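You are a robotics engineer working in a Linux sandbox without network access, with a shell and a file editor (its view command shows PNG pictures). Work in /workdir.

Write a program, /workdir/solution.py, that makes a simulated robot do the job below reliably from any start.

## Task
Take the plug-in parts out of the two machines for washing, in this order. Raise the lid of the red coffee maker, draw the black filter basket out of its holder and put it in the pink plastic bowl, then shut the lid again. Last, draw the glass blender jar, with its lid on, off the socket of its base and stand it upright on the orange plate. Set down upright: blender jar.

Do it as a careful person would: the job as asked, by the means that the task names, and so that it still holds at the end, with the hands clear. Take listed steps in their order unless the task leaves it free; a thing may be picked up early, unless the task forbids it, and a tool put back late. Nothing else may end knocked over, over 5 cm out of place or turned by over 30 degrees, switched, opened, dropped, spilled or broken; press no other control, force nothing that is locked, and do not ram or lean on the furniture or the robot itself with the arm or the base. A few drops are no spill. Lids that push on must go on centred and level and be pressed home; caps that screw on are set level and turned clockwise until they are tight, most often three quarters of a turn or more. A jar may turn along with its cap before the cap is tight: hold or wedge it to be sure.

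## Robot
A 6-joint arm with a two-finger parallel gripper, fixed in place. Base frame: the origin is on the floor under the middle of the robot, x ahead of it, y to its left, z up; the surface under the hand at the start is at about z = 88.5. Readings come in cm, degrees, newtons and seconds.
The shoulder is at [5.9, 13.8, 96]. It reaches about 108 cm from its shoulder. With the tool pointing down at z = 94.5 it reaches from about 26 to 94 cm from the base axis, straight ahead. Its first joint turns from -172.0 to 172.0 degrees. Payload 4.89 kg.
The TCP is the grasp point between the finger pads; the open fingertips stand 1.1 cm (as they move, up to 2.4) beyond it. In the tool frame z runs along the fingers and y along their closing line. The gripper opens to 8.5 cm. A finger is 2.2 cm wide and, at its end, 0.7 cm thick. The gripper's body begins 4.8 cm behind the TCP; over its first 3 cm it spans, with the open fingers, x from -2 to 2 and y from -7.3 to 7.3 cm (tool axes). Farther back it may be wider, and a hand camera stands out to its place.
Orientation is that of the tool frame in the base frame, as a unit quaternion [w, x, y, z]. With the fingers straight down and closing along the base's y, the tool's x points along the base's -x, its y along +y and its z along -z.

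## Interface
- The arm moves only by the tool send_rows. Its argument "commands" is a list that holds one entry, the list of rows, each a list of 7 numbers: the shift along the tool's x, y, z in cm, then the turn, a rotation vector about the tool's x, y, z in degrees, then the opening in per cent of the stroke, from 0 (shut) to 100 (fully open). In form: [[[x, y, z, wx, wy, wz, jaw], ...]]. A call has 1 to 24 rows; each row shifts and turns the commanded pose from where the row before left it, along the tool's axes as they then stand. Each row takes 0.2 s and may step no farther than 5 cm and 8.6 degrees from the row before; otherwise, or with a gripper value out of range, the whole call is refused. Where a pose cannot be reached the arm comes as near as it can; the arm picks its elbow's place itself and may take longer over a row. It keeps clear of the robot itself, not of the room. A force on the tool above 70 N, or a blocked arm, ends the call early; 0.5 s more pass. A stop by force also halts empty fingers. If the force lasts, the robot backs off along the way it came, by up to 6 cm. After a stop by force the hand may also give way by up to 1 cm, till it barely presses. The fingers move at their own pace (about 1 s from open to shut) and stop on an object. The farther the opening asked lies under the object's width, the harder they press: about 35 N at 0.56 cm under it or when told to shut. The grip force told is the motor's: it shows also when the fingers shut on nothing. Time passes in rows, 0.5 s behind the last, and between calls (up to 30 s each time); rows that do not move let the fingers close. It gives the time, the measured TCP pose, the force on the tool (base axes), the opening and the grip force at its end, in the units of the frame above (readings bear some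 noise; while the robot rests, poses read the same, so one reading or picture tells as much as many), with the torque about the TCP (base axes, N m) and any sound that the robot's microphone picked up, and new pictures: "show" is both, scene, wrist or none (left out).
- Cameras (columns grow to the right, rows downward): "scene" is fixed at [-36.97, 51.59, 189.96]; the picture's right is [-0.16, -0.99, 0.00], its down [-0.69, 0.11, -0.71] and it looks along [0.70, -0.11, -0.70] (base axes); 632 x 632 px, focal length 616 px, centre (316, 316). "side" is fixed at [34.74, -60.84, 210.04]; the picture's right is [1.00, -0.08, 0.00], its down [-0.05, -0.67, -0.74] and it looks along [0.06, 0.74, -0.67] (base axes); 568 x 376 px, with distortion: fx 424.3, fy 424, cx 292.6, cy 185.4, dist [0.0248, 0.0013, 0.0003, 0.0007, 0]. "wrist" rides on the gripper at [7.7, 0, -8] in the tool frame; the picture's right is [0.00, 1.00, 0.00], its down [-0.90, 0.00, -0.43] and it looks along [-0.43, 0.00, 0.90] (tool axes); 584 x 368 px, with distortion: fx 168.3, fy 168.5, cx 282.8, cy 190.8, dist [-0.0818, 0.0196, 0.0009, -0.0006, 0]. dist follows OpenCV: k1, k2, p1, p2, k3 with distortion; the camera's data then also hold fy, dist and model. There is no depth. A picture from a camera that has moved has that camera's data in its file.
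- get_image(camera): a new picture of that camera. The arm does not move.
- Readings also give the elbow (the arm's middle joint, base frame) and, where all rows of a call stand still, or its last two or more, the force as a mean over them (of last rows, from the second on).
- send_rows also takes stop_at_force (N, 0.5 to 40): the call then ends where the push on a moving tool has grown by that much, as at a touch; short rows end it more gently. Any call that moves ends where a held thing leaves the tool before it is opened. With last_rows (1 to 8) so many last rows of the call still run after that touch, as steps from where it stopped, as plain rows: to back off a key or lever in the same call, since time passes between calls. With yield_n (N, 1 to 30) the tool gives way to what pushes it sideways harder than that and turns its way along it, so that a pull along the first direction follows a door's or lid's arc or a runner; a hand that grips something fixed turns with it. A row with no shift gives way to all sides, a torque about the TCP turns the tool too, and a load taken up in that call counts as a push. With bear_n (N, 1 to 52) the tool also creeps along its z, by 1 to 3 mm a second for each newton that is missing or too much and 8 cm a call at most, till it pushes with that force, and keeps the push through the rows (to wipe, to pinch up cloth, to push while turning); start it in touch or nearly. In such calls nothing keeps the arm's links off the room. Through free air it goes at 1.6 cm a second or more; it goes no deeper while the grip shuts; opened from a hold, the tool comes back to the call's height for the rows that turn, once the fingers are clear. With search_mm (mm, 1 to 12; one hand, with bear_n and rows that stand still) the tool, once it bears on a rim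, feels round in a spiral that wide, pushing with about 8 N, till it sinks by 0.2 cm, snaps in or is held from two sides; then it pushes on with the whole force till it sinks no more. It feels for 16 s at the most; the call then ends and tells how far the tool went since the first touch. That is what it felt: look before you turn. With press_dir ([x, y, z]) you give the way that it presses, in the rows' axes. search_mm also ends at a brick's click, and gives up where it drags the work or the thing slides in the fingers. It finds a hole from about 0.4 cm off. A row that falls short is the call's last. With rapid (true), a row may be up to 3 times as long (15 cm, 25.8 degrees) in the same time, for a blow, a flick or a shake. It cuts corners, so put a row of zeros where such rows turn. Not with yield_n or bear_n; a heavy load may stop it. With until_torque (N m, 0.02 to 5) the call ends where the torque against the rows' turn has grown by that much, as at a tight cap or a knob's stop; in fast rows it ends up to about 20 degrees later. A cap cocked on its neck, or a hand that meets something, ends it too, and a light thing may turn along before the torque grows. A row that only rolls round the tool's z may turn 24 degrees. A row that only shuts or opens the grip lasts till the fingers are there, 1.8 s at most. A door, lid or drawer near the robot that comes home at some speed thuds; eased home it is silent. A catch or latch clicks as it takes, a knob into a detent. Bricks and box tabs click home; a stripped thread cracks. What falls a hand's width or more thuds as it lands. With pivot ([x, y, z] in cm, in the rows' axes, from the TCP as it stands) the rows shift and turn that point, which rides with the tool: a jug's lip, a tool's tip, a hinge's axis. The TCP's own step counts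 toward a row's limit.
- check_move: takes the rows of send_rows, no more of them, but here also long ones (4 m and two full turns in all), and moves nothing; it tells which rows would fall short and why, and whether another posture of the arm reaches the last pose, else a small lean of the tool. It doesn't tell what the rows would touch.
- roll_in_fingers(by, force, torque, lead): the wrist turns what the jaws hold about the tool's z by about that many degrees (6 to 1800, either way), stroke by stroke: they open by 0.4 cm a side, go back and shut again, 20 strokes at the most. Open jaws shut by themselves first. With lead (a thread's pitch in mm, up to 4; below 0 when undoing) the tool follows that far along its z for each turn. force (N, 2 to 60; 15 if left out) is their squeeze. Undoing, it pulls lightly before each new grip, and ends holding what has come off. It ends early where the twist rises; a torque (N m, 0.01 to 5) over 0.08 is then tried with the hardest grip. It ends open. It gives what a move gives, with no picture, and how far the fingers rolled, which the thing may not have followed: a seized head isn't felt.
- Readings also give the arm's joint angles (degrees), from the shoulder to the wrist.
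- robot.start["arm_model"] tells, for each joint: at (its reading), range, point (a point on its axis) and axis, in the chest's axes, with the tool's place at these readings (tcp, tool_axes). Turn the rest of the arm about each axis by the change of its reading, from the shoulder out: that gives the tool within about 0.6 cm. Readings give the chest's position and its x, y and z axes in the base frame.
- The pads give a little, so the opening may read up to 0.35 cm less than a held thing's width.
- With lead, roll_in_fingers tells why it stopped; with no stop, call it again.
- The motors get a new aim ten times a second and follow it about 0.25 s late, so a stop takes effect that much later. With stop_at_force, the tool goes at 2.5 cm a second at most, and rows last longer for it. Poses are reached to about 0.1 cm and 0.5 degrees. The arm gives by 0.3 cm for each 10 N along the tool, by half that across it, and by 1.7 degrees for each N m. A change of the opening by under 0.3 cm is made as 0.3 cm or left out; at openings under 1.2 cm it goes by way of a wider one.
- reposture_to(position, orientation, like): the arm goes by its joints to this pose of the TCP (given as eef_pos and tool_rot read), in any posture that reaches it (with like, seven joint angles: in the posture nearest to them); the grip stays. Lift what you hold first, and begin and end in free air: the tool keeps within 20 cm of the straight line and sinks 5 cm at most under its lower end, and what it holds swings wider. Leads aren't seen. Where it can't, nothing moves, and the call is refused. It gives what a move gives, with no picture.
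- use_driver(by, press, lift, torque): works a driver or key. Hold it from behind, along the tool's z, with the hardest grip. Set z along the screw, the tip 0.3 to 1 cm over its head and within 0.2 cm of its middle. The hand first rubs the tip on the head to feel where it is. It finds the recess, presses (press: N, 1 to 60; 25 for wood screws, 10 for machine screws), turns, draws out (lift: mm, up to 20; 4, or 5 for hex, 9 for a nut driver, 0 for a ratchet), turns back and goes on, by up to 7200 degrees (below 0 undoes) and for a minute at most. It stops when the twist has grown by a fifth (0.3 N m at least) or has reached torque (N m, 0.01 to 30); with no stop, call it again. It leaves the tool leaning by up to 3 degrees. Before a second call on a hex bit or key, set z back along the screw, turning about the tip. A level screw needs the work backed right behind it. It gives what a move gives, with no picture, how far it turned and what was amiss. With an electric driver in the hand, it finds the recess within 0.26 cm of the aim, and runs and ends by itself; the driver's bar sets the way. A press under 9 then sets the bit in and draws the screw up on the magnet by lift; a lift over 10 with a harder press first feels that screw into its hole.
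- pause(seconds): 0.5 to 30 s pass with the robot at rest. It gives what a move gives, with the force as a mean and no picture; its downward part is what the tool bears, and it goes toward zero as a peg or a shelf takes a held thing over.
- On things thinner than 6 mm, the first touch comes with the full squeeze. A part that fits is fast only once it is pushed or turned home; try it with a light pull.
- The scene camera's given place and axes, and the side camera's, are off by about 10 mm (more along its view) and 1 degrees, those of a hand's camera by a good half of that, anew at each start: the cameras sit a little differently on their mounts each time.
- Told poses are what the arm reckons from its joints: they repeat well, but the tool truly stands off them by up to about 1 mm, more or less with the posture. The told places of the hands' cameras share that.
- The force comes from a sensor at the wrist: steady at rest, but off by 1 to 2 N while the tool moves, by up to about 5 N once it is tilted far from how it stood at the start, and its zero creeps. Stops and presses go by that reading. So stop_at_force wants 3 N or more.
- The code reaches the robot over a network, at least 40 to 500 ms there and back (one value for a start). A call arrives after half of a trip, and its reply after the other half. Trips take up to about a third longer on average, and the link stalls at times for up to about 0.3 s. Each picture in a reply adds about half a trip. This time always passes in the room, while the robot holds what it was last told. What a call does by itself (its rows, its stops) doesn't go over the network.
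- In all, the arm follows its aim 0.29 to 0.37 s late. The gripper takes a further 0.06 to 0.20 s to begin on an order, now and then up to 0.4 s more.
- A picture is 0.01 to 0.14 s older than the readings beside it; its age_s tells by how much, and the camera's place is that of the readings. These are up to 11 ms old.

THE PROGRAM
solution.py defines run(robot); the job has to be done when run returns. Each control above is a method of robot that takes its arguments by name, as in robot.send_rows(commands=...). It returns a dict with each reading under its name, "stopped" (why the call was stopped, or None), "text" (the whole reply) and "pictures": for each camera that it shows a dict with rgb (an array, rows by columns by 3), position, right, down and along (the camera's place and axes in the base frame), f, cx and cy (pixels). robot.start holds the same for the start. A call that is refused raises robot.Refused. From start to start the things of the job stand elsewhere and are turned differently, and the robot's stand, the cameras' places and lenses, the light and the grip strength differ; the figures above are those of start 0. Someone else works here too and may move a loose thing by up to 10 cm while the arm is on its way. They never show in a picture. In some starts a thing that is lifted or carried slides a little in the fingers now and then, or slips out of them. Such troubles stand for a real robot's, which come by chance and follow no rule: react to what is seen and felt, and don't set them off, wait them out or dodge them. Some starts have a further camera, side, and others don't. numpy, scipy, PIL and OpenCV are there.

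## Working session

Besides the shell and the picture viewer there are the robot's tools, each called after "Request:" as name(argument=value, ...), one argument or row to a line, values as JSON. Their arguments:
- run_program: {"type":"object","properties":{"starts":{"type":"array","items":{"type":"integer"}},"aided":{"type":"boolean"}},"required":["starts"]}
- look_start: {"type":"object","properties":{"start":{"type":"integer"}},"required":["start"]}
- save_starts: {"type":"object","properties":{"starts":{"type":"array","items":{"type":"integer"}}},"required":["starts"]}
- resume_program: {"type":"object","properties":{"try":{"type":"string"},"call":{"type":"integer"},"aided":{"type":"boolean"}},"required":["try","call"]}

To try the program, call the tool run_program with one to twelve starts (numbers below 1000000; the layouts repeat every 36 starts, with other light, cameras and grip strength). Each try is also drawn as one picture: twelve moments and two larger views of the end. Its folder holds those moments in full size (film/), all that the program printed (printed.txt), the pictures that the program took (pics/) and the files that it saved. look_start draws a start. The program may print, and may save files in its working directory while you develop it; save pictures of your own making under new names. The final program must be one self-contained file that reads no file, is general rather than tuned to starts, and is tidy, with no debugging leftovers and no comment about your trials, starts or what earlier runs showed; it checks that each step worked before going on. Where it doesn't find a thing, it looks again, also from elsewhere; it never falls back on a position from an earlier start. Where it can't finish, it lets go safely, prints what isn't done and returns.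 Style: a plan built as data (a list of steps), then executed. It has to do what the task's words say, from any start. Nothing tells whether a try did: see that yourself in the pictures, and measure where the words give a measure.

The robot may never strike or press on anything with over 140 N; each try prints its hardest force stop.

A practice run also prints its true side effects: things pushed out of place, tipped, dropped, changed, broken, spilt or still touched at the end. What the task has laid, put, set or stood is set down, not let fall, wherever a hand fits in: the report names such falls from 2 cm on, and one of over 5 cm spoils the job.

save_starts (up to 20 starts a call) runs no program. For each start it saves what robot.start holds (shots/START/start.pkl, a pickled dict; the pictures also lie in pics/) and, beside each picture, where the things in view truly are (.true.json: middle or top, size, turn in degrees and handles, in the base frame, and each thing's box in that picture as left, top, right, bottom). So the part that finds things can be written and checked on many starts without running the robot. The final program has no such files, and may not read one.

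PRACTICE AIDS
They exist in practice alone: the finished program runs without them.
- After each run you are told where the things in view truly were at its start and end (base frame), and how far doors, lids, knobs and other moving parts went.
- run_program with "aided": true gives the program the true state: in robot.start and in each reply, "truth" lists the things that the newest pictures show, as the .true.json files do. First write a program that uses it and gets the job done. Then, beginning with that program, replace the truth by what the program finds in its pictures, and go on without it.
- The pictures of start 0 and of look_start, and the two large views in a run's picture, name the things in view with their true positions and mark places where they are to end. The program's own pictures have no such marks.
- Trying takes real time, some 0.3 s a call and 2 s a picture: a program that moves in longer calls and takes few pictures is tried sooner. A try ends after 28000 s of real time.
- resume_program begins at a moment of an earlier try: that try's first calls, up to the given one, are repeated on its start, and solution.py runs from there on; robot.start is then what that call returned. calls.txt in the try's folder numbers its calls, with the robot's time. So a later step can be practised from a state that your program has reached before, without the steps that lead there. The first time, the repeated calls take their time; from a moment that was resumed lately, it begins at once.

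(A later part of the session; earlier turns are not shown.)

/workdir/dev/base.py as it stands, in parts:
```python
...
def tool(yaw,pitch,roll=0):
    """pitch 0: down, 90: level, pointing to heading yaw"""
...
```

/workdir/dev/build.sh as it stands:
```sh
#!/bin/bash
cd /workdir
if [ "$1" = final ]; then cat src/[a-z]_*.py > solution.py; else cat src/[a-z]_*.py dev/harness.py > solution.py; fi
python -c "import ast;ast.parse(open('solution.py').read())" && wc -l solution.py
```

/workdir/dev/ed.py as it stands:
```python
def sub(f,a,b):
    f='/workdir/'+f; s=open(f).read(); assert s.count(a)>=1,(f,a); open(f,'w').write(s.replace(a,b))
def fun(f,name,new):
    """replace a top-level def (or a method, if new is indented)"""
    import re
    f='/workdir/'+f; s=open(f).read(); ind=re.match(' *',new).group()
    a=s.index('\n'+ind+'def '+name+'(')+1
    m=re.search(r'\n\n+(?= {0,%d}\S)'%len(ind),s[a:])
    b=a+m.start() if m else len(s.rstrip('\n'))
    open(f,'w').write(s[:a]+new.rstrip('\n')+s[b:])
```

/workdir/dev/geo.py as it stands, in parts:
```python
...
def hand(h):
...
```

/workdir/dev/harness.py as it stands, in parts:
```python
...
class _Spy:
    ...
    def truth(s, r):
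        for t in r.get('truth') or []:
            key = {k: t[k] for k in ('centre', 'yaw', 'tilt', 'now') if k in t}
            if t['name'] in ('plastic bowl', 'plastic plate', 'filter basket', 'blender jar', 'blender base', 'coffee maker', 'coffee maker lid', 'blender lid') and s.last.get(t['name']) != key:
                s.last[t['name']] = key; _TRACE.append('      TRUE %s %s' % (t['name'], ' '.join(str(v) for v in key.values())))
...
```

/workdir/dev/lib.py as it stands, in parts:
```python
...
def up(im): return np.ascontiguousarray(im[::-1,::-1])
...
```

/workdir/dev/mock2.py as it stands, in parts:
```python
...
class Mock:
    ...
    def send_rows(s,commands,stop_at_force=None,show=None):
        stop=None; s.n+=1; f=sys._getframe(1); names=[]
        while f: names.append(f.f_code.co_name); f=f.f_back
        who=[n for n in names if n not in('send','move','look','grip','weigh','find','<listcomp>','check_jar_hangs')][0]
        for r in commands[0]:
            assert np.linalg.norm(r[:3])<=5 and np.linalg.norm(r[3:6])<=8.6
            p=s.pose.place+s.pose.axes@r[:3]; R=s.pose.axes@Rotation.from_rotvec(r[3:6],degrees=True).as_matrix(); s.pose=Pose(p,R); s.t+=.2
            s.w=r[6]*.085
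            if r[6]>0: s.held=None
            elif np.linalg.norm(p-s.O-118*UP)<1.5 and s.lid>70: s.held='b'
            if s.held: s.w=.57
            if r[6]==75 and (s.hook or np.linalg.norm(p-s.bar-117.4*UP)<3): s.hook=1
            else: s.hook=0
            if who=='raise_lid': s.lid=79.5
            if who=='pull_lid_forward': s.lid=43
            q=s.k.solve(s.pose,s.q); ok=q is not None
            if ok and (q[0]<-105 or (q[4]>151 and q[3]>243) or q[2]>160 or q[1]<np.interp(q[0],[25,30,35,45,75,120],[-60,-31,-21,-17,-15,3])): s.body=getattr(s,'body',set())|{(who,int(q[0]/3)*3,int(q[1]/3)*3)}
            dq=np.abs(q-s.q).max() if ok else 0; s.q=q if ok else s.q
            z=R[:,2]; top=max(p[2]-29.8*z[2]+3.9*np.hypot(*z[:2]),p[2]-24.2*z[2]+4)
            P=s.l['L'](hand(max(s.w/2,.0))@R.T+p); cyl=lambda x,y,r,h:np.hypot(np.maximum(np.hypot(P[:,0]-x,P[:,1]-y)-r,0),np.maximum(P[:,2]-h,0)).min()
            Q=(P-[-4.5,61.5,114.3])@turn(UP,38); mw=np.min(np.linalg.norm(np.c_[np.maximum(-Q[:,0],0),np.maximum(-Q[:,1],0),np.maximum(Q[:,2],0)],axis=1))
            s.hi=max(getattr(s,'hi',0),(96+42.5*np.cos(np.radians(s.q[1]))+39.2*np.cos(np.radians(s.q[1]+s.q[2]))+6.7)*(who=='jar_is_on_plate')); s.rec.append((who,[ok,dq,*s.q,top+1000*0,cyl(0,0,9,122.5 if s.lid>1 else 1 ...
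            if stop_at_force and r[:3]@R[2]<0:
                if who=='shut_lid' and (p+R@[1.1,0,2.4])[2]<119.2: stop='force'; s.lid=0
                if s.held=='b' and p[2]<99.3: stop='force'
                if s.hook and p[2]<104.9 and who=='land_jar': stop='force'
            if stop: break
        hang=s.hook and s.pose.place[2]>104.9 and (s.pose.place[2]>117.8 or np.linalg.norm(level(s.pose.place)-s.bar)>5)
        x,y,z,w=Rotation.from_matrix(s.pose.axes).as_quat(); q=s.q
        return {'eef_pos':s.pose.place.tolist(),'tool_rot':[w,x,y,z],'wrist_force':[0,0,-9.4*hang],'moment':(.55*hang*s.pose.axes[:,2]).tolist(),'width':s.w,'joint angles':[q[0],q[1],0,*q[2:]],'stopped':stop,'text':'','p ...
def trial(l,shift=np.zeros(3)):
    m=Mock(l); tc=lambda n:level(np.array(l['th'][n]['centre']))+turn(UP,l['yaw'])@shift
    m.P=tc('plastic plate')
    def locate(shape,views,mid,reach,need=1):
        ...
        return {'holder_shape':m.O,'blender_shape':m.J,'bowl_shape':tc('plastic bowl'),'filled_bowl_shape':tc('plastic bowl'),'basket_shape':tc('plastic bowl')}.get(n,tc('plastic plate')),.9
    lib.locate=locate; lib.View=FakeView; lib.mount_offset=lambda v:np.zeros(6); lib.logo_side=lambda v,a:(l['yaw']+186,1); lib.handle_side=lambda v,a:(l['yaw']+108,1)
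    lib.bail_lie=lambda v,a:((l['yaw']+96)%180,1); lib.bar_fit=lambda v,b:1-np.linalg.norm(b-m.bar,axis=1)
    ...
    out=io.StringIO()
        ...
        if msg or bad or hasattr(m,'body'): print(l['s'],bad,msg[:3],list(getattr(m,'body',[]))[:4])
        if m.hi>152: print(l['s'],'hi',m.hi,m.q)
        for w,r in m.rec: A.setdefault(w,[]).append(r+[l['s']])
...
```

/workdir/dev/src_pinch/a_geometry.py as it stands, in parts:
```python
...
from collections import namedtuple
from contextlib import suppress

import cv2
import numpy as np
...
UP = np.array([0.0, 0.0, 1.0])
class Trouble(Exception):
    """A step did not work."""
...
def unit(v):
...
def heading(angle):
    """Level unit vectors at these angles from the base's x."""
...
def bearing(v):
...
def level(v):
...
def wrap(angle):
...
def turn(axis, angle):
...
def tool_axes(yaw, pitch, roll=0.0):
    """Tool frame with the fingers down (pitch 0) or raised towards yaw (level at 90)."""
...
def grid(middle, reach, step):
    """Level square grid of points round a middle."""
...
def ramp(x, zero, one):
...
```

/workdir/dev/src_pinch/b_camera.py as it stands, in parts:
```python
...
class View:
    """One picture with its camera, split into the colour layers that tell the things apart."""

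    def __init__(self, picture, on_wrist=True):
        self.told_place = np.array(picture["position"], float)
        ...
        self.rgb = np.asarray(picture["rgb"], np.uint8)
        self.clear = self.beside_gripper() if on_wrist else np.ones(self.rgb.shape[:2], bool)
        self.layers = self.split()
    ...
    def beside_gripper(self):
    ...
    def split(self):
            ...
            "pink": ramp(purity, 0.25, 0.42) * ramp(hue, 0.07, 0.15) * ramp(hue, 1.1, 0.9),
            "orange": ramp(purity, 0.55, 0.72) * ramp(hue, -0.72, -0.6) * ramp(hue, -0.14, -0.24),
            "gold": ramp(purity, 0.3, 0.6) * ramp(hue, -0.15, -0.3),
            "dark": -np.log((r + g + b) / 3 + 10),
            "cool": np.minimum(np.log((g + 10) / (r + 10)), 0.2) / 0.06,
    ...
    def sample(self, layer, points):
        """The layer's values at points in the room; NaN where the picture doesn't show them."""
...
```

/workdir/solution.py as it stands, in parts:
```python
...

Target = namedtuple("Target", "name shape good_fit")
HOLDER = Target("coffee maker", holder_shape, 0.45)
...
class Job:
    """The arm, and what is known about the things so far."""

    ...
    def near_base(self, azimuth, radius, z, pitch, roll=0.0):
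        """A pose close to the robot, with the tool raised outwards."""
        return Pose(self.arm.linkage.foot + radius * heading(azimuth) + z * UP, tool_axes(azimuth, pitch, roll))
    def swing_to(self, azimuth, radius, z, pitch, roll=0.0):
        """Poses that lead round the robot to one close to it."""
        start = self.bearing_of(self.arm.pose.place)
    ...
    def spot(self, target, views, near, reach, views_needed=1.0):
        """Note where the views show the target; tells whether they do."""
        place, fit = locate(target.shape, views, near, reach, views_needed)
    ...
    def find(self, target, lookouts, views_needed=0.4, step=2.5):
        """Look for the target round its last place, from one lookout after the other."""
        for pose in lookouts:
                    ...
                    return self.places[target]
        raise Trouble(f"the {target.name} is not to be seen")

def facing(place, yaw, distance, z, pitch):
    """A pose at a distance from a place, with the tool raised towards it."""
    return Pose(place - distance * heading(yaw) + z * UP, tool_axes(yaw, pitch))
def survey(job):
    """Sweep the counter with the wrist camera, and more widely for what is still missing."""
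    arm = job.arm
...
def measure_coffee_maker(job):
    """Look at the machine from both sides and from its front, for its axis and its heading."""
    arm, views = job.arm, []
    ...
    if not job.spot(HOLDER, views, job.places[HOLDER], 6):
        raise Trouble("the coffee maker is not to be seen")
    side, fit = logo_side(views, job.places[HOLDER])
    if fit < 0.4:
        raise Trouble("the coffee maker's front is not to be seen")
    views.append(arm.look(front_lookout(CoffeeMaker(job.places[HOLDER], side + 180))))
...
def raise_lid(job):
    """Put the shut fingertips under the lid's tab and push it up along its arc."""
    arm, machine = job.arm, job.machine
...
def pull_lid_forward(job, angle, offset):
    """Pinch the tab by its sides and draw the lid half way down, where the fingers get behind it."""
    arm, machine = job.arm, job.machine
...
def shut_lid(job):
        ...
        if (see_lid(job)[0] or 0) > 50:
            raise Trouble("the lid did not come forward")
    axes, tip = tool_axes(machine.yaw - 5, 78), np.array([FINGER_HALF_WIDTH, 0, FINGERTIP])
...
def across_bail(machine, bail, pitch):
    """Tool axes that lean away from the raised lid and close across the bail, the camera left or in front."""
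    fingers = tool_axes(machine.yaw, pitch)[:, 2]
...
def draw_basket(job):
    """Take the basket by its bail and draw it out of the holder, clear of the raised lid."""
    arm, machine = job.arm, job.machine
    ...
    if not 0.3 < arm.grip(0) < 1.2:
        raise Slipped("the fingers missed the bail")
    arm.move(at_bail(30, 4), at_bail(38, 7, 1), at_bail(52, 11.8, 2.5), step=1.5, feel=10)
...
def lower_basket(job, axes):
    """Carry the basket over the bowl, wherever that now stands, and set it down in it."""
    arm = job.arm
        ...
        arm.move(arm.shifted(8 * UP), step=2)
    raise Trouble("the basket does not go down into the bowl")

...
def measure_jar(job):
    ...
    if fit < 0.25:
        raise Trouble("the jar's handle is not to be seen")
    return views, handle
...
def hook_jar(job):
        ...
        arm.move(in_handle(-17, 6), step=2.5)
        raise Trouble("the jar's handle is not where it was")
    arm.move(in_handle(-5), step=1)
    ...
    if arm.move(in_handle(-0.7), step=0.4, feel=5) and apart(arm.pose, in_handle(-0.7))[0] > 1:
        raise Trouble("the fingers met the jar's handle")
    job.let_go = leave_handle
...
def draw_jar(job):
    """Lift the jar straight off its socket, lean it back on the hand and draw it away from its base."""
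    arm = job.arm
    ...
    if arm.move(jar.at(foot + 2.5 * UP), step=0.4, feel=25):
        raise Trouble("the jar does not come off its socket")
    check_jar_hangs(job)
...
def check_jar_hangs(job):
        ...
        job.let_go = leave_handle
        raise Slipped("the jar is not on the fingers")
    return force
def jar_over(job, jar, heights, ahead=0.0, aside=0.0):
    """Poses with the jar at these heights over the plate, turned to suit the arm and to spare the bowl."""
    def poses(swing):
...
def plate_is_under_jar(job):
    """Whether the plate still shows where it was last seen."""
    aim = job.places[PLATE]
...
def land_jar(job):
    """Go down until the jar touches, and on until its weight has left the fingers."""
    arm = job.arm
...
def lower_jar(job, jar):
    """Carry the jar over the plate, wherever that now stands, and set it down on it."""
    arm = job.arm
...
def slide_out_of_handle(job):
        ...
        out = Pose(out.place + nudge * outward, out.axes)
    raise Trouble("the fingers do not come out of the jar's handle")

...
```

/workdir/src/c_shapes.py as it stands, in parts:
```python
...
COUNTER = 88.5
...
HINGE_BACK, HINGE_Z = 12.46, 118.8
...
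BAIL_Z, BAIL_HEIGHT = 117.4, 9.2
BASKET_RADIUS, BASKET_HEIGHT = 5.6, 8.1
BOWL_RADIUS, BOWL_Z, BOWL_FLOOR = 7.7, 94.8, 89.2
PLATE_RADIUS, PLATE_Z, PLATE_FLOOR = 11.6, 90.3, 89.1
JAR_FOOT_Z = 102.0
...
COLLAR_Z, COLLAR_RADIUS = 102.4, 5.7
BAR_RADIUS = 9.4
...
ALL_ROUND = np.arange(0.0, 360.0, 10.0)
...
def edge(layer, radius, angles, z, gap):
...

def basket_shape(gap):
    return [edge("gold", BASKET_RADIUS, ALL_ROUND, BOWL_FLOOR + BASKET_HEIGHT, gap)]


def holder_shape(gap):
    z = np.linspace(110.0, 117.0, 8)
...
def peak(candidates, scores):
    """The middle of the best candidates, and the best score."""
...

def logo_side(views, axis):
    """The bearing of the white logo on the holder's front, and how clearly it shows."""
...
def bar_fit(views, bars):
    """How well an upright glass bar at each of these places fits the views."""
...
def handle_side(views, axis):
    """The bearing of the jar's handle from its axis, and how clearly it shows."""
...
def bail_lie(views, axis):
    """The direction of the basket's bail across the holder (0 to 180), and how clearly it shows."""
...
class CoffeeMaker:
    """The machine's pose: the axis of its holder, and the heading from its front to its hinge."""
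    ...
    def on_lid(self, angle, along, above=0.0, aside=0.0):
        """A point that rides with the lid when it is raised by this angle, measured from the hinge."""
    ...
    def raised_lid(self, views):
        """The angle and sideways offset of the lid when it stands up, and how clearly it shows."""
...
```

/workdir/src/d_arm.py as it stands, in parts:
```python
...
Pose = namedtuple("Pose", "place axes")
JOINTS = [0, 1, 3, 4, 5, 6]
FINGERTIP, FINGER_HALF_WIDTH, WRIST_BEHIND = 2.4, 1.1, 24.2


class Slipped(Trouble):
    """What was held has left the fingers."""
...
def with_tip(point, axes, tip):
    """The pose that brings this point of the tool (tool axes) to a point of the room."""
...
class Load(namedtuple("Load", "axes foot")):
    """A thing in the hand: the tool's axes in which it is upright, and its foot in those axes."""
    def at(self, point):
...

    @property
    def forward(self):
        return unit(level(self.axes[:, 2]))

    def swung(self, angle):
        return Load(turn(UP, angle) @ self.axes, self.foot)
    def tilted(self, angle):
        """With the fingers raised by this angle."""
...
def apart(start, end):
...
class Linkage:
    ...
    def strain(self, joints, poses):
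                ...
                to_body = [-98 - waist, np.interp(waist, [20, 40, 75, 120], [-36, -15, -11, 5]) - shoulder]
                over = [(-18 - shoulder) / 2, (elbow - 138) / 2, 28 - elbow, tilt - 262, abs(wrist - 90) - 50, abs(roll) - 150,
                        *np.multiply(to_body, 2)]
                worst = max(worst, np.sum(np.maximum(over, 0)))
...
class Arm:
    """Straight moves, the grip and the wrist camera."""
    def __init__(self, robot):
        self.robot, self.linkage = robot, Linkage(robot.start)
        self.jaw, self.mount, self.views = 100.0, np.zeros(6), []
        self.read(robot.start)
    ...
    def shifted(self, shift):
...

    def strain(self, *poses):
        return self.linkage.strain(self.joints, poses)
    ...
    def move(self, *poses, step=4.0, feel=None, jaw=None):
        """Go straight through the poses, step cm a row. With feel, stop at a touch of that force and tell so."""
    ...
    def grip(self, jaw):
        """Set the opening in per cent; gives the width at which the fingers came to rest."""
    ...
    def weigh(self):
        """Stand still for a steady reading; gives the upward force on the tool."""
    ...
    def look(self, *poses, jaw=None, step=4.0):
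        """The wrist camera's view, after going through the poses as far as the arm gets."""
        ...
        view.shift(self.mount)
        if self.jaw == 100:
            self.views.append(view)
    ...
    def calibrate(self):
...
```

```bash
cd /workdir; cp -r src dev/src_v24; cat > src/e_steps.py <<'EOF'
# ---------------------------------------------------------------- finding the things

Target = namedtuple("Target", "name shape good_fit")
HOLDER = Target("coffee maker", holder_shape, 0.45)
BLENDER = Target("blender", blender_shape, 0.45)
BOWL = Target("bowl", bowl_shape, 0.4)
FILLED_BOWL = Target("bowl", filled_bowl_shape, 0.35)
PLATE = Target("plate", plate_shape, 0.4)

LOOKOUT_Z = 121


class Job:
    """The arm, and what is known about the things so far."""

    def __init__(self, robot):
        self.arm = Arm(robot)
        self.places = {}
        self.machine = None
        self.lid_home = False
        self.empty_moment = np.zeros(3)
        self.let_go = None  # how to set down and release what the hand has, while it has something

    def bearing_of(self, place):
        return float(bearing(place - self.arm.linkage.foot))

    def near_base(self, azimuth, radius, z, pitch, roll=0.0):
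        """A pose close to the robot, with the tool raised outwards."""
        return Pose(self.arm.linkage.foot + radius * heading(azimuth) + z * UP, tool_axes(azimuth, pitch, roll))

    def swing_to(self, azimuth, radius, z, pitch, roll=0.0):
        """Poses that lead round the robot to one close to it."""
        start = self.bearing_of(self.arm.pose.place)
        count = int(abs(azimuth - start) // 45)
        on_the_way = np.linspace(start, azimuth, count + 2)[1:-1]
        return ([self.near_base(a, 54, 123, 36) for a in on_the_way]
                + [self.near_base(azimuth, radius, z, pitch, roll)])

    def lookouts_over(self, target, asides):
        """Poses from which the camera looks down at a thing on the counter, from so far to its left."""
        place = self.places[target]
        distance = np.linalg.norm(place - self.arm.linkage.foot)
        radius, pitch = (np.interp(distance, [40, 70], ends) for ends in ([47, 55], [0, 30]))
        return [self.near_base(self.bearing_of(place) + np.degrees(aside / radius), radius, LOOKOUT_Z, pitch)
                for aside in asides]

    def spot(self, target, views, near, reach, views_needed=1.0):
        """Note where the views show the target; tells whether they do."""
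        place, fit = locate(target.shape, views, near, reach, views_needed)
        if fit >= target.good_fit:
            self.places[target] = place
        return fit >= target.good_fit

    def find(self, target, lookouts, views_needed=0.4, step=2.5):
        """Look for the target round its last place, from one lookout after the other."""
        for pose in lookouts:
            if self.arm.strain(pose) < 15:
                view = self.arm.look(pose, step=step)
                if self.spot(target, [view], self.places[target], 14, views_needed):
                    return self.places[target]
        raise Trouble(f"the {target.name} is not to be seen")


def facing(place, yaw, distance, z, pitch):
    """A pose at a distance from a place, with the tool raised towards it."""
    return Pose(place - distance * heading(yaw) + z * UP, tool_axes(yaw, pitch))


def survey(job):
    """Sweep the counter with the wrist camera, and more widely for what is still missing."""
    arm = job.arm
    arm.move(arm.at_height(120), jaw=OPEN)
    here = job.bearing_of(arm.pose.place)
    arm.move(job.near_base(here, 48, 122, 35))
    way = 1 if here < 0 else -1
    sweeps = [[(-40, 133, 64, 0), (0, 133, 64, 0), (40, 133, 64, 0), (25, 120, 20, 35), (-25, 120, 20, -35)],
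              [(-60, 120, 22, 0), (-20, 129, 55, 0), (20, 129, 55, 0), (60, 120, 22, 0)],
              [(70, 133, 64, 0), (0, 120, 10, 0), (-70, 133, 64, 0)]]
    for sweep in sweeps:
        for azimuth, z, pitch, roll in sweep:
            arm.look(*job.swing_to(way * azimuth, 52 if pitch > 45 else 44, z, pitch, roll))
        arm.calibrate()
        for target, views_needed in ((HOLDER, 1.5), (BLENDER, 1.5), (BOWL, 0.7), (PLATE, 0.7)):
            job.spot(target, arm.views, arm.linkage.foot + 30 * heading(0), 90, views_needed)
        if all_found(job):
            return


def all_found(job):
    return all(target in job.places for target in (HOLDER, BLENDER, BOWL, PLATE))


def look_round(job, target, asides, distance, z, pitch):
    """Look at a machine from several sides, homing in on it; gives the views, or none if it isn't there."""
    arm, views = job.arm, []
    for aside in asides:
        rough = job.places[target]
        views.append(arm.look(facing(rough, job.bearing_of(rough) + aside, distance, z, pitch)))
        job.spot(target, views if len(views) > 1 else arm.views, rough, 14)
    arm.calibrate()
    return views if job.spot(target, views, job.places[target], 5) else []


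# ---------------------------------------------------------------- the coffee maker's lid

def measure_coffee_maker(job):
    """Look at the machine from both sides and from its front, for its axis and its heading."""
    arm = job.arm
    arm.move(*job.swing_to(job.bearing_of(job.places[HOLDER]), 52, 125, 45), jaw=OPEN)
    views = look_round(job, HOLDER, (-22, 25, 0), 22, 129.5, 54)
    if not views:
        raise Trouble("the coffee maker is not to be seen")
    side, fit = logo_side(views, job.places[HOLDER])
    if fit < 0.4:
        raise Trouble("the coffee maker's front is not to be seen")
    views.append(arm.look(front_lookout(CoffeeMaker(job.places[HOLDER], side + 180))))
    job.spot(HOLDER, views, job.places[HOLDER], 2)
    side, _ = logo_side(views, job.places[HOLDER])
    job.machine = CoffeeMaker(job.places[HOLDER], side + 180)


def is_measured(job):
    return job.machine is not None


def front_lookout(machine):
    return Pose(machine.ahead(14, 126), tool_axes(machine.yaw - 5, 62))


def see_lid(job):
    """The angle and sideways offset of the lid; both are 0 if it does not stand up."""
    machine = job.machine
    view = job.arm.look(Pose(machine.ahead(12, 136), tool_axes(machine.yaw - 3, 82)), jaw=OPEN)
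    angle, offset, fit = machine.raised_lid([view])
    return (angle, offset) if fit > 0.3 else (0.0, 0.0)


def raise_lid(job):
    """Put the shut fingertips under the lid's tab and push it up along its arc."""
    arm, machine = job.arm, job.machine
    axes = tool_axes(machine.yaw - 8, 80)

    def under(angle, along):
        return with_tip(machine.on_lid(angle, along, -0.3), axes, [-FINGER_HALF_WIDTH, 0, FINGERTIP])

    arm.move(front_lookout(machine), under(-1, 25), jaw=SHUT)
    arm.move(under(-1, 20.7), step=1, feel=6)
    arc = [under(angle, np.interp(angle, [5, 14], [20.7, 19.3])) for angle in np.linspace(2, 79, 21)]
    arm.move(*arc, step=2, feel=10)
    arm.move(arm.shifted(-4 * machine.back))


def lid_is_up(job):
    angle, _ = see_lid(job)
    return angle > 70


def pull_lid_forward(job, angle, offset):
    """Pinch the tab by its sides and draw the lid half way down, where the fingers get behind it."""
    arm, machine = job.arm, job.machine
    axes = tool_axes(machine.yaw, 85)

    def at_tab(angle, short=1.1):
        return with_tip(machine.on_lid(angle, 21.0, 0, offset), axes, [0, 0, short])

    arm.move(at_tab(angle, 8), jaw=85)
    arm.move(at_tab(angle), step=1.5, feel=6)
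    job.let_go = leave_tab
    arm.grip(49)
    with suppress(Slipped):
        arm.move(*map(at_tab, np.linspace(angle, 45, 10)[1:]), step=1.5, feel=15)
    leave_tab(job)


def leave_tab(job):
    job.let_go = None
    job.arm.grip(85)
    job.arm.move(job.arm.shifted(-5 * job.machine.back))


def shut_lid(job):
    """Bring the lid down along its arc with the shut fingertips and ease it home."""
    arm, machine = job.arm, job.machine
    arm.move(Pose(machine.ahead(20, 128), tool_axes(machine.yaw - 10, 55)), jaw=OPEN)
    angle, offset = see_lid(job)
    if angle > 48:
        pull_lid_forward(job, angle, offset)
        angle, _ = see_lid(job)
        if angle > 50:
            raise Trouble("the lid did not come forward")
    axes, tip = tool_axes(machine.yaw - 5, 78), np.array([FINGER_HALF_WIDTH, 0, FINGERTIP])

    def over(angle, along=20.0):
        return with_tip(machine.on_lid(angle, along, 0.4), axes, tip)

    arm.move(over(44, 27), jaw=SHUT)
    arm.move(over(54, 24), over(54), step=2, feel=8)
    arm.move(*map(over, np.linspace(50, 6, 12)), step=2, feel=8)
    touched = arm.move(over(-3), step=0.15, feel=5)
    job.lid_home = touched and (arm.pose.place + arm.pose.axes @ tip)[2] < HINGE_Z + 1.2
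    arm.move(arm.shifted(3 * UP), front_lookout(machine))


def lid_is_shut(job):
    return job.lid_home and see_lid(job)[0] == 0


# ---------------------------------------------------------------- the filter basket

BAIL_IN_FINGERS = np.array([0, 0, 1.0])


def across_bail(machine, bail, pitch):
    """Tool axes that lean away from the raised lid and close across the bail, the camera left or in front."""
    fingers = tool_axes(machine.yaw, pitch)[:, 2]
    closing = unit(np.cross(fingers, heading(bail)))
    if np.cross(closing, fingers) @ heading(machine.yaw + 125) < 0:
        closing = -closing
    return np.column_stack([np.cross(closing, fingers), closing, fingers])


def see_bail(job):
    """The direction of the basket's bail in the holder; None if it shows there from no lookout."""
    arm, machine = job.arm, job.machine
    in_front = Pose(machine.ahead(10, 131), tool_axes(machine.yaw, 58))
    arm.move(in_front, jaw=OPEN)
    for distance, z, pitch in ((0, 124.5, 40), (2, 126, 45)):
        view = arm.look(Pose(machine.ahead(distance, z), tool_axes(machine.yaw, pitch)))
        bail, fit = bail_lie([view], machine.axis)
        if fit > 0.3:
            return bail
    arm.move(in_front)
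    return None


def draw_basket(job, bail):
    """Take the basket by its bail and draw it out of the holder, clear of the raised lid."""
    arm, machine = job.arm, job.machine

    def at_bail(pitch, rise=0.0, ahead=0.0):
        return with_tip(machine.ahead(ahead, BAIL_Z + rise), across_bail(machine, bail, pitch), BAIL_IN_FINGERS)

    arm.move(at_bail(42, 7, 2.5), at_bail(30, 3.5, 2), jaw=SLIM)
    arm.move(at_bail(30), step=1, feel=6)
    job.let_go = put_basket_down
    if not 0.3 < arm.grip(SHUT) < 1.2:
        raise Slipped("the fingers missed the bail")
    arm.move(at_bail(30, 4), at_bail(38, 7, 1), at_bail(52, 11.8, 2.5), step=1.5, feel=10)
    arm.move(at_bail(52, 11.8, 17), step=2.5)
    axes = across_bail(machine, bail, 30)
    return Load(axes, BAIL_IN_FINGERS - BAIL_HEIGHT * axes.T @ UP)


def basket_over(job, basket, height, aside=0.0):
    """The pose with the basket at this height over the bowl, or aside so that the camera looks past it."""
    return basket.at(job.places[BOWL] + (BOWL_FLOOR + height) * UP - aside * basket.camera_side)


def turned_for_bowl(job, basket):
    """The basket swung round as far as suits the arm over the bowl."""
    def cost(swing):
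        turned = basket.swung(swing)
        return job.arm.strain(basket_over(job, turned, 19, 8), basket_over(job, turned, 0)) + abs(swing) / 10

    return basket.swung(min(range(-100, 41, 20), key=cost))


def lower_basket(job, basket):
    """Carry the basket over the bowl, wherever that now stands, and set it down in it."""
    arm, over_bowl = job.arm, partial(basket_over, job, basket)
    job.find(BOWL, [over_bowl(19, aside) for aside in (8, 18, -4)])
    for _ in range(4):
        aim = job.places[BOWL]
        arm.move(over_bowl(14), step=2.5)
        seen = job.find(BOWL, [over_bowl(8), over_bowl(14, 8), over_bowl(19, 18)])
        if np.linalg.norm(seen - aim) > 2:
            continue
        arm.move(over_bowl(8), step=2)
        if not arm.move(over_bowl(2.5), step=1, feel=4):
            arm.move(over_bowl(-1.5), step=0.3, feel=3)
        if arm.pose.place[2] < over_bowl(2.5).place[2]:
            return
        arm.move(arm.shifted(8 * UP), step=2)
    raise Trouble("the basket does not go down into the bowl")


def leave_bail(job):
    arm = job.arm
    job.let_go = None
    arm.grip(SLIM)
    arm.move(arm.shifted(-4 * arm.pose.axes[:, 2]), step=1, feel=4)


def put_basket_down(job):
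    """Lower the basket, if it is still held, onto whatever is under it."""
    arm = job.arm
    if arm.grip(SHUT) > 0.3:
        arm.move(arm.at_height(COUNTER + 6), step=0.5, feel=5)
    leave_bail(job)


def move_basket(job):
    bail = see_bail(job)
    if bail is not None:
        lower_basket(job, turned_for_bowl(job, draw_basket(job, bail)))
        leave_bail(job)
        job.arm.move(job.arm.at_height(LOOKOUT_Z))


def basket_is_in_bowl(job):
    """The bowl's rim shows all round the basket, which hides its floor."""
    for pose in job.lookouts_over(BOWL, (0, 12, -12)):
        view = job.arm.look(pose, jaw=OPEN)
        if job.spot(FILLED_BOWL, [view], job.places[BOWL], 12, 0.5):
            job.places[BOWL] = job.places[FILLED_BOWL]
            if bowl_is_covered(view, job.places[BOWL]):
                return True
    return False


# ---------------------------------------------------------------- the blender jar

# The jar is too heavy to be pinched by its handle. Both fingers go through the handle, one above
# the other, and spread: the jar then hangs on the upper finger and leans against the lower one.
HOOK_Z, HOOK_PITCH, HOOK_SKEW = 117.4, 80, 3
HOOK_INSIDE_BAR, HOOK_SLACK, SPREAD = 2.3, 0.4, 75
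FREE_LEAN, LOADED_LEAN = 3, 7.5
JAR_WEIGHT, JAR_MOMENT = 9.4, 0.55
CARRY_HEIGHT, CARRY_TILT, GENTLY = 12, 12, 1.5


def hook_axes(axes, lean):
    """The tool's axes for the hook, with the heading and the side of the camera that these axes have."""
    camera_left = np.cross(axes[:, 2], axes[:, 0])[2] > 0
    return tool_axes(bearing(axes[:, 2]), HOOK_PITCH, (90 - lean) * (1 if camera_left else -1))


def hook_jar(job, views):
    """Put the fingers through the jar's handle and spread them; gives the load and where its foot is."""
    arm = job.arm
    handle, fit = handle_side(views, job.places[BLENDER])
    if fit < 0.25:
        raise Trouble("the jar's handle is not to be seen")
    side = np.sign(wrap(handle - job.bearing_of(job.places[BLENDER])))
    yaw = handle - side * (90 - HOOK_SKEW)
    bar = job.places[BLENDER] + BAR_RADIUS * heading(handle)

    def in_handle(depth, rise=0.0, lean=FREE_LEAN):
        place = bar - HOOK_INSIDE_BAR * heading(handle) + depth * heading(yaw) + (HOOK_Z + rise) * UP
        return Pose(place, tool_axes(yaw, HOOK_PITCH, side * (90 - lean)))

    arm.move(in_handle(-17, 6), jaw=SLIM)
    for depth in (-12, -6):
        views.append(arm.look(in_handle(depth), step=2.5))
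        bars = grid(bar, 1.0, 0.05)
        bar, _ = peak(bars, bar_fit(views, bars))
    if bar_fit(views[-1:], bar[None])[0] < 0.15:
        arm.move(in_handle(-17, 6), step=2.5)
        raise Trouble("the jar's handle is not where it was")
    arm.move(in_handle(-5), step=1)
    job.let_go = slide_out_of_handle
    if arm.move(in_handle(-0.7), step=0.4, feel=5) and apart(arm.pose, in_handle(-0.7))[0] > 1:
        raise Trouble("the fingers met the jar's handle")
    job.let_go = leave_handle
    arm.grip(SPREAD)
    arm.move(in_handle(0), step=0.3, feel=6)
    hooked = in_handle(0, HOOK_SLACK, LOADED_LEAN)
    foot = bar - BAR_RADIUS * heading(handle) + JAR_FOOT_Z * UP
    return Load(hooked.axes, hooked.axes.T @ (foot - hooked.place)), foot


def draw_jar(job, jar, foot):
    """Lift the jar straight off its socket, lean it back on the hand and draw it away from its base."""
    arm = job.arm
    arm.weigh()
    job.empty_moment = arm.pose.axes.T @ arm.moment
    job.let_go = partial(return_jar, seated=jar.at(foot - HOOK_SLACK * UP))
    arm.move(jar.at(foot), step=0.2, feel=25)
    if arm.move(jar.at(foot + 2.5 * UP), step=0.4, feel=25):
        raise Trouble("the jar does not come off its socket")
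    weigh_jar(job)
    job.let_go = put_jar_down
    leaning = jar.tilted(CARRY_TILT)
    arm.move(leaning.at(foot + 4.5 * UP), step=0.8)
    arm.move(leaning.at(foot + 4.5 * UP - 15 * jar.forward), step=GENTLY)


def return_jar(job, seated):
    job.arm.move(seated, step=0.3, feel=2 * JAR_WEIGHT)
    leave_handle(job)


def weigh_jar(job):
    """Make sure by its twist on the hand that the jar hangs there; gives the upward force on the tool."""
    arm = job.arm
    force = arm.weigh()
    if abs((arm.pose.axes.T @ arm.moment - job.empty_moment)[2]) < JAR_MOMENT / 2:
        job.let_go = leave_handle
        raise Slipped("the jar is not on the fingers")
    return force


def jar_over(job, jar, heights, ahead=0.0, aside=0.0):
    """Poses with the jar at these heights over the plate, turned to suit the arm and to spare the bowl."""
    def poses(swing):
        turned = jar.swung(swing)
        place = job.places[PLATE] + ahead * turned.forward + aside * turned.camera_side
        return [turned.tilted(CARRY_TILT if height >= CARRY_HEIGHT else 0).at(place + (PLATE_FLOOR + height) * UP)
                for height in heights]

    def cost(swing):
        way = poses(swing)
        wrist = way[-1].place - WRIST_BEHIND * way[-1].axes[:, 2]
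        to_bowl = np.linalg.norm(level(wrist) - job.places[BOWL]) if min(heights) < 10 else np.inf
        turning = apart(job.arm.pose, way[0])[1]
        return job.arm.strain(*way) + 2 * max(30 - to_bowl, 0) + turning / 10

    return poses(min(range(-90, 46, 5), key=cost))


def look_past_jar(job, jar):
    """Look for the plate from round about its last place, with the jar in the hand."""
    lookouts = (jar_over(job, jar, [CARRY_HEIGHT - 1], ahead, aside)[0]
                for ahead, aside in ((-9, -3), (-2, -12), (-18, -8), (-12, 9), (0, 0)))
    with suppress(Trouble):
        job.find(PLATE, lookouts, 0.3, GENTLY)


def plate_is_under_jar(job):
    """Whether the plate still shows where it was last seen."""
    aim = job.places[PLATE]
    return job.spot(PLATE, [job.arm.look()], aim, 14, 0.2) and np.linalg.norm(job.places[PLATE] - aim) < 1.5


def land_jar(job):
    """Go down until the jar touches, and on until its weight has left the fingers."""
    arm = job.arm
    hanging = weigh_jar(job)
    lowest = COUNTER + HOOK_Z - JAR_FOOT_Z - 0.5
    arm.move(arm.at_height(lowest), step=0.25, feel=5)
    while arm.weigh() - hanging < 0.8 * JAR_WEIGHT and arm.pose.place[2] > lowest:
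        arm.move(arm.shifted(-0.2 * UP))


def lower_jar(job, jar):
    """Carry the jar over the plate, wherever that now stands, and set it down on it."""
    arm = job.arm
    for attempt in range(4):
        if attempt:
            look_past_jar(job, jar)
        high, low, _ = jar_over(job, jar, [CARRY_HEIGHT, 3, 0])
        arm.move(high, step=GENTLY)
        arm.move(low, step=1)
        if plate_is_under_jar(job):
            land_jar(job)
            if plate_is_under_jar(job):
                return
            arm.move(low, step=0.4)
        arm.move(high, step=GENTLY)
    raise Trouble("the plate does not show under the jar")


def leave_handle(job):
    """Ease the fingers off the standing jar's handle, then take them out."""
    arm = job.arm
    job.let_go = slide_out_of_handle
    forward = unit(level(arm.pose.axes[:, 2]))
    eased = Pose(arm.pose.place - 0.2 * UP - 0.6 * forward, hook_axes(arm.pose.axes, FREE_LEAN))
    arm.move(eased, step=0.3, feel=6)
    slide_out_of_handle(job)


def slide_out_of_handle(job):
    """Bring the fingers together and draw them back, feeling for the way where they catch."""
    arm = job.arm
    arm.grip(SLIM)
    forward, outward = (unit(level(arm.pose.axes[:, i])) for i in (2, 0))
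    out = arm.shifted(-5 * forward)
    for nudge in (0.3, -0.6, 0.3):
        if not arm.move(out, step=0.4, feel=4):
            job.let_go = None
            arm.move(arm.shifted(6 * outward + 4 * UP), step=1, feel=5)
            return
        arm.move(arm.shifted(0.2 * forward + nudge * outward), step=0.3)
        out = Pose(out.place + nudge * outward, out.axes)
    raise Trouble("the fingers do not come out of the jar's handle")


def put_jar_down(job):
    """Stand the jar on whatever is under it."""
    arm = job.arm
    arm.move(Pose(arm.pose.place, hook_axes(arm.pose.axes, LOADED_LEAN)), step=1)
    land_jar(job)
    leave_handle(job)


def rise_beside_jar(job):
    """Go up till the hand can pass over the standing jar."""
    arm = job.arm
    forward = unit(level(arm.pose.axes[:, 2]))
    lowered = turn(np.cross(UP, forward), 15) @ arm.pose.axes
    arm.move(Pose(level(arm.pose.place) + 10 * forward + 125 * UP, lowered), step=2.5)


def move_jar(job):
    arm = job.arm
    arm.move(*job.swing_to(job.bearing_of(job.places[PLATE]), 54, 124, 42), jaw=OPEN)
    job.find(PLATE, job.lookouts_over(PLATE, (0, -16, 10)), 0.6, step=4)
    arm.move(*job.swing_to(job.bearing_of(job.places[BLENDER]), 57, 124, 42))
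    views = look_round(job, BLENDER, (28, 4, -20), 20, 133, 64)
    if views:
        jar, foot = hook_jar(job, views)
        draw_jar(job, jar, foot)
        lower_jar(job, jar)
        leave_handle(job)
        rise_beside_jar(job)


def jar_is_on_plate(job):
    """The upright jar and the plate show, the one well within the other."""
    arm, plate, views = job.arm, job.places[PLATE], []
    arm.move(job.near_base(job.bearing_of(plate), 56, 124, 42), jaw=OPEN)
    for pose in job.lookouts_over(PLATE, (-19, -25, -14)):
        views.append(arm.look(pose))
        jar, fit = locate(standing_jar_shape, views, plate, 2, 0.7)
        if fit > 0.4 and job.spot(PLATE, views, plate, 8, 0.4):
            if np.linalg.norm(jar - job.places[PLATE]) < PLATE_RADIUS - COLLAR_RADIUS:
                return True
    return False


EOF
cat > src/f_plan.py <<'EOF'
# ---------------------------------------------------------------- the plan

Step = namedtuple("Step", "name act worked tries")

PLAN = [
    Step("find the machines, the bowl and the plate", survey, all_found, 2),
    Step("measure the coffee maker", measure_coffee_maker, is_measured, 2),
    Step("raise the coffee maker's lid", raise_lid, lid_is_up, 3),
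    Step("put the filter basket in the bowl", move_basket, basket_is_in_bowl, 5),
    Step("shut the coffee maker's lid", shut_lid, lid_is_shut, 3),
    Step("stand the blender jar on the plate", move_jar, jar_is_on_plate, 4),
]


def free_hand(job):
    """Set down and let go of what is still held, then back away; tells whether the hand is free."""
    arm = job.arm
    for _ in range(3):
        with suppress(Trouble, arm.robot.Refused):
            if job.let_go:
                job.let_go(job)
            if arm.pose.place[2] < LOOKOUT_Z:
                arm.move(arm.shifted(-3 * arm.pose.axes[:, 2]), step=1, feel=6)
                arm.move(arm.at_height(LOOKOUT_Z + 3), step=1.5, feel=6)
            break
    return job.let_go is None


def carry_out(job, step):
    """Try a step until its check passes; tells whether it did."""
    for _ in range(step.tries):
        try:
            step.act(job)
            if step.worked(job):
                return True
            print(f"{step.name}: the check shows that it did not work")
        except (Trouble, job.arm.robot.Refused) as trouble:
            print(f"{step.name}: {trouble}")
            if not free_hand(job):
                break
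    return False


def run(robot):
    job = Job(robot)
    for number, step in enumerate(PLAN):
        if not carry_out(job, step):
            print("Not done: " + "; ".join(left.name for left in PLAN[number:]))
            return
        print(f"Done: {step.name}")
EOF
cat > /tmp/e6.py <<'EOF'
from ed import *
sub('src/a_geometry.py',"from contextlib import suppress\n","from contextlib import suppress\nfrom functools import partial\n")
B='src/b_camera.py'
sub(B,'''    """One picture with its camera, split into the colour layers that tell the things apart."""

    def __init__(self, picture, on_wrist=True):''','''    """A picture of the wrist camera, split into the colour layers that tell the things apart."""

    def __init__(self, picture):''')
sub(B,"self.beside_gripper() if on_wrist else np.ones(self.rgb.shape[:2], bool)","self.beside_gripper()")
sub(B,"ramp(hue, -0.14, -0.24)","ramp(hue, -0.09, -0.17)")
sub(B,'''            "gold": ramp(purity, 0.3, 0.6) * ramp(hue, -0.15, -0.3),\n''','')
C='src/c_shapes.py'
sub(C,'''def basket_shape(gap):
    return [edge("gold", BASKET_RADIUS, ALL_ROUND, BOWL_FLOOR + BASKET_HEIGHT, gap)]


''','')
sub(C,"BASKET_RADIUS, BASKET_HEIGHT = 5.6, 8.1\n","")
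sub(C,'''def logo_side(''','''def bowl_is_covered(view, middle):
    """Whether the inside of the bowl is in the picture and shows no pink."""
    inside = np.vstack([middle + radius * heading(ALL_ROUND) + BOWL_Z * UP for radius in (1.5, 3.0, 4.0)])
    return np.mean(view.sample("pink", inside) < 0.2) > 0.85


def logo_side(''')
D='src/d_arm.py'
sub(D,"FINGERTIP, FINGER_HALF_WIDTH, WRIST_BEHIND = 2.4, 1.1, 24.2\n","FINGERTIP, FINGER_HALF_WIDTH, WRIST_BEHIND = 2.4, 1.1, 24.2\nSHUT, SLIM, OPEN = 0, 30, 100\n")
sub(D,'''    def swung(self''','''    @property
    def camera_side(self):
        return unit(level(self.axes[:, 0]))

    def swung(self''')
sub(D,'''    def strain(self, *poses):''','''    def at_height(self, z):
        return Pose(level(self.pose.place) + z * UP, self.pose.axes)

    def strain(self, *poses):''')
sub(D,"= 100.0, np.zeros(6), []","= OPEN, np.zeros(6), []")
sub(D,"self.jaw == 100","self.jaw == OPEN")
sub(D,'''                over = [(-18 - shoulder) / 2, (elbow - 138) / 2, 28 - elbow, tilt - 262, abs(wrist - 90) - 50, abs(roll) - 150,
                        *np.multiply(to_body, 2)]''','''                over = [(-18 - shoulder) / 2, (elbow - 138) / 2, 28 - elbow, tilt - 262,
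                        abs(wrist - 90) - 50, abs(roll) - 150, *np.multiply(to_body, 2)]''')
M='dev/mock2.py'
sub(M,"'check_jar_hangs'","'weigh_jar','look_round'")
sub(M,"lib.locate=locate;","lib.locate=locate; lib.bowl_is_covered=lambda v,m:True;")
sub(M,"if who=='jar_is_on_plate' else","if who in('jar_is_on_plate','rise_beside_jar') else")
sub(M,"*(who=='jar_is_on_plate'))","*(who!='survey'))")
sub(M,"m.hi>152","m.hi>152.5")
EOF
dev/py /tmp/e6.py; awk 'length>120{print FILENAME": "FNR": "length}' src/*; cd dev; (./py mock2.py > /tmp/m0.txt 2>&1 &  ./py mock2.py 0 -10 > /tmp/m2.txt 2>&1 & wait); cut -c1-200 /tmp/m0.txt | head -60; grep -E '^[0-9]' /tmp/m2.txt | cut -c1-200 | head
```

```text
2 [] [] [('move_jar', 45, -15)]
calls 106 t 105.00000000000095
                       dq, q1 q2 q3 q4 q5 q6 ranges, top, hand: cm/blender/moka/microwave; links: corner/microwave/bowl/counter
                survey  16  -79..19    -29..12     47..116    41..152    63..90    -75..17   173.4 [ 8.8 17.1 10.1 23.8  7.6 36.9 30.2 38.8]
  measure_coffee_maker  14 -105..41    -28..9      89..113   104..162    40..110   -61..16   150.2 [ 5.4 21.9 22.8 24.1 19.6 44.4 24.5 33.3]
             raise_lid  19  -98..27    -10..35     53..130   151..209    38..74    -33..-3   146.0 [ 0.  36.5 22.8 57.2 68.8 55.8  7.3 16.3]
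               see_lid  13  -99..23    -17..25     70..112   143..187    34..69    -33..-4   147.5 [ 6.2 37.3 28.2 58.  67.5 58.9 23.2 32.2]
              see_bail  13  -96..25     -6..31     51..106   116..174    36..73    -37..-9   150.3 [ 0.4 36.1 19.9 55.8 68.5 58.1 26.5 35.5]
           draw_basket   8  -98..26    -14..35     42..102   103..138    46..78    -29..71   151.3 [ 0.  34.4 19.2 53.3 68.1 56.2 30.2 39.1]
          lower_basket   9  -98..11    -35..16     73..137    71..155    46..114   -32..141  151.0 [ 7.7 32.2 18.5 40.1 52.7 49.4 14.6 19.9]
            leave_bail   3  -86..-14   -34..12    105..137    84..155    60..115   -35..143  130.4 [10.1 32.2 17.7 40.1 54.7 49.4 14.6 19.9]
           move_basket   7  -86..-15   -35..7      82..131    58..142    60..115   -35..143  148.8 [10.1 34.  19.7 41.4 52.3 52.  21.5 27. ]
     basket_is_in_bowl   8  -98..5     -28..3      84..110    65..117    64..114   -30..135  151.1 [11.6 31.9 22.4 43.4 51.8 55.5 35.3 42.1]
              shut_lid  13  -99..23    -19..26     68..119    85..199    38..88    -37..-5   152.9 [ 0.  35.1 23.5 46.3 54.  57.6 11.6 20.6]
      pull_lid_forward   8  -93..24     -1..42     42..103   168..191    36..63    -10..-3   146.6 [ 3.9 36.7 27.9 59.6 73.1 59.1 21.4 30.4]
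             leave_tab   4  -94..19      3..27     75..106   185..191    33..58     -8..-3   140.2 [ 4.  38.9 28.1 58.4 74.5 61.7 21.4 30.4]
              move_jar  11  -94..70    -21..24     65..114    80..179    34..109   -46..10   151.9 [ 9.9 13.3 19.6 20.  21.6 33.1 25.6 34.5]
              hook_jar   7  -38..69     -2..54     49..116   156..209    74..106    15..87   148.9 [35.6  0.  18.8  2.9 22.7 14.1  8.4 16.2]
              draw_jar   4  -39..65     12..54     47..120   180..224    73..89     80..87   129.3 [35.5  0.  19.   2.7 28.9 14.1  6.9 15.7]
             lower_jar   4  -38..88      1..33     92..150   215..240    74..141    80..92   125.0 [19.3 11.2 18.9 12.7 30.5 30.4  4.2  6.7]
    plate_is_under_jar   0  -25..83      6..37    105..151   218..242    79..134    80..92   116.9 [19.3 17.2 20.2 12.7 31.9 32.4  3.3  3.5]
              land_jar   1  -25..83      6..37    105..151   218..242    79..134    80..92   116.9 [19.3 17.2 20.2 12.7 31.9 32.4  3.3  3.5]
          leave_handle   1  -25..84     14..37    106..152   222..243    78..135    81..97   113.8 [19.4 17.3 20.3 12.8 34.1 32.5  3.2  3.3]
   slide_out_of_handle   3  -24..98      9..36    107..154   219..244    76..151    84..105  117.6 [19.7 17.3 20.2 13.1 27.5 32.9  3.2  3.3]
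       rise_beside_jar   9  -25..96    -17..28     79..142   162..224    89..148    87..110  141.1 [16.1  5.  17.8 10.5 16.2 29.  11.2 10.2]
       jar_is_on_plate   9  -78..81    -20..20     83..123    80..171    74..126   -17..102  151.8 [ 8.6  4.3 19.4 13.4 17.8 31.  24.5 30.9]
9 [] [] [('shut_lid', -105, -9), ('basket_is_in_bowl', -105, -6), ('basket_is_in_bowl', -105, -9)]
```

```bash
cd /workdir; cat > /tmp/e7.py <<'EOF'
from ed import *
F='src/e_steps.py'
sub(F,'''    def lookouts_over(''','''    def turn_towards(self, target):
        """Draw the open hand in, above the things and under the cupboards, and swing it to the target's side."""
        self.arm.move(*self.swing_to(self.bearing_of(self.places[target]), 56, 123.5, 43), jaw=OPEN)

    def lookouts_over(''')
sub(F,"([47, 55], [0, 30])","([48, 55], [0, 30])")
sub(F,"LOOKOUT_Z = 121","LOOKOUT_Z = 120.5")
sub(F,"    arm.move(*job.swing_to(job.bearing_of(job.places[HOLDER]), 52, 125, 45), jaw=OPEN)\n    views = look_round","    views = look_round")
sub(F,"""    arm, views = job.arm, []
    for aside in asides:""","""    arm, views = job.arm, []
    job.turn_towards(target)
    for aside in asides:""")
sub(F,"    arm.move(Pose(machine.ahead(20, 128), tool_axes(machine.yaw - 10, 55)), jaw=OPEN)\n","    job.turn_towards(HOLDER)\n")
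sub(F,"    arm.move(in_front, jaw=OPEN)\n","    job.turn_towards(HOLDER)\n    arm.move(in_front)\n")
sub(F,"""    arm = job.arm
    arm.move(*job.swing_to(job.bearing_of(job.places[PLATE]), 54, 124, 42), jaw=OPEN)
""","    job.turn_towards(PLATE)\n")
sub(F,"    arm.move(*job.swing_to(job.bearing_of(job.places[BLENDER]), 57, 124, 42))\n","")
sub(F,"    arm.move(job.near_base(job.bearing_of(plate), 56, 124, 42), jaw=OPEN)\n","    job.turn_towards(PLATE)\n")
sub(F,"""    arm.move(in_front)
    return None""","""    arm.move(in_front)
    job.turn_towards(BOWL)
    return None""")
M='dev/mock2.py'
sub(M,"'look_round'","'look_round','turn_towards'")
EOF
dev/py /tmp/e7.py; cd dev; (./py mock2.py > /tmp/m0.txt 2>&1 &  ./py mock2.py 0 10 > /tmp/m2.txt 2>&1 & wait); grep -E '^[0-9]|measure|see_|shut|move_|is_|raise' /tmp/m0.txt | cut -c1-200 ; grep -E '^[0-9]' /tmp/m2.txt | cut -c1-200 | head
```

```text
  measure_coffee_maker  14 -105..41    -25..9      89..113   104..162    40..110   -61..16   150.2 [ 5.4 21.9 22.3 24.1 19.6 44.4 24.5 33.3]
             raise_lid  19  -98..27    -10..35     53..130   151..209    38..74    -33..-3   146.0 [ 0.  36.5 22.8 57.2 68.8 55.8  7.3 16.3]
               see_lid  11  -96..23    -13..25     70..112   140..187    34..73    -27..-4   147.9 [ 6.2 36.9 24.  52.  57.1 55.6 23.2 32.2]
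              see_bail  11  -95..25    -13..31     51..110   116..175    39..77    -37..-8   150.3 [ 0.4 36.1 19.9 50.8 55.1 54.3 25.9 34.9]
           move_basket   7  -86..-15   -35..7      83..132    59..142    60..115   -35..143  148.3 [10.1 34.  19.7 41.4 52.3 52.  21.4 26.9]
     basket_is_in_bowl   8  -98..5     -28..3      84..111    65..118    64..114   -29..135  150.6 [11.4 31.7 22.1 43.1 51.7 55.  34.8 41.6]
              shut_lid  13  -95..23    -15..26     68..119    87..199    38..89    -33..-5   151.3 [ 0.  34.3 23.  45.3 53.4 54.3 11.6 20.6]
              move_jar  11  -94..70    -19..24     65..114    81..179    34..109   -46..10   151.3 [ 8.4 13.3 19.  20.  21.6 33.1 25.5 34.4]
    plate_is_under_jar   0  -25..83      6..37    105..151   218..242    79..134    80..92   116.9 [19.3 17.2 20.2 12.7 31.9 32.4  3.3  3.5]
       jar_is_on_plate   9  -77..81    -20..20     83..123    81..172    74..126   -17..101  151.3 [ 8.4  4.1 19.  13.3 17.8 31.  24.3 30.8]
```

```bash
cd /workdir; dev/build.sh
```

```text
1204 solution.py
```

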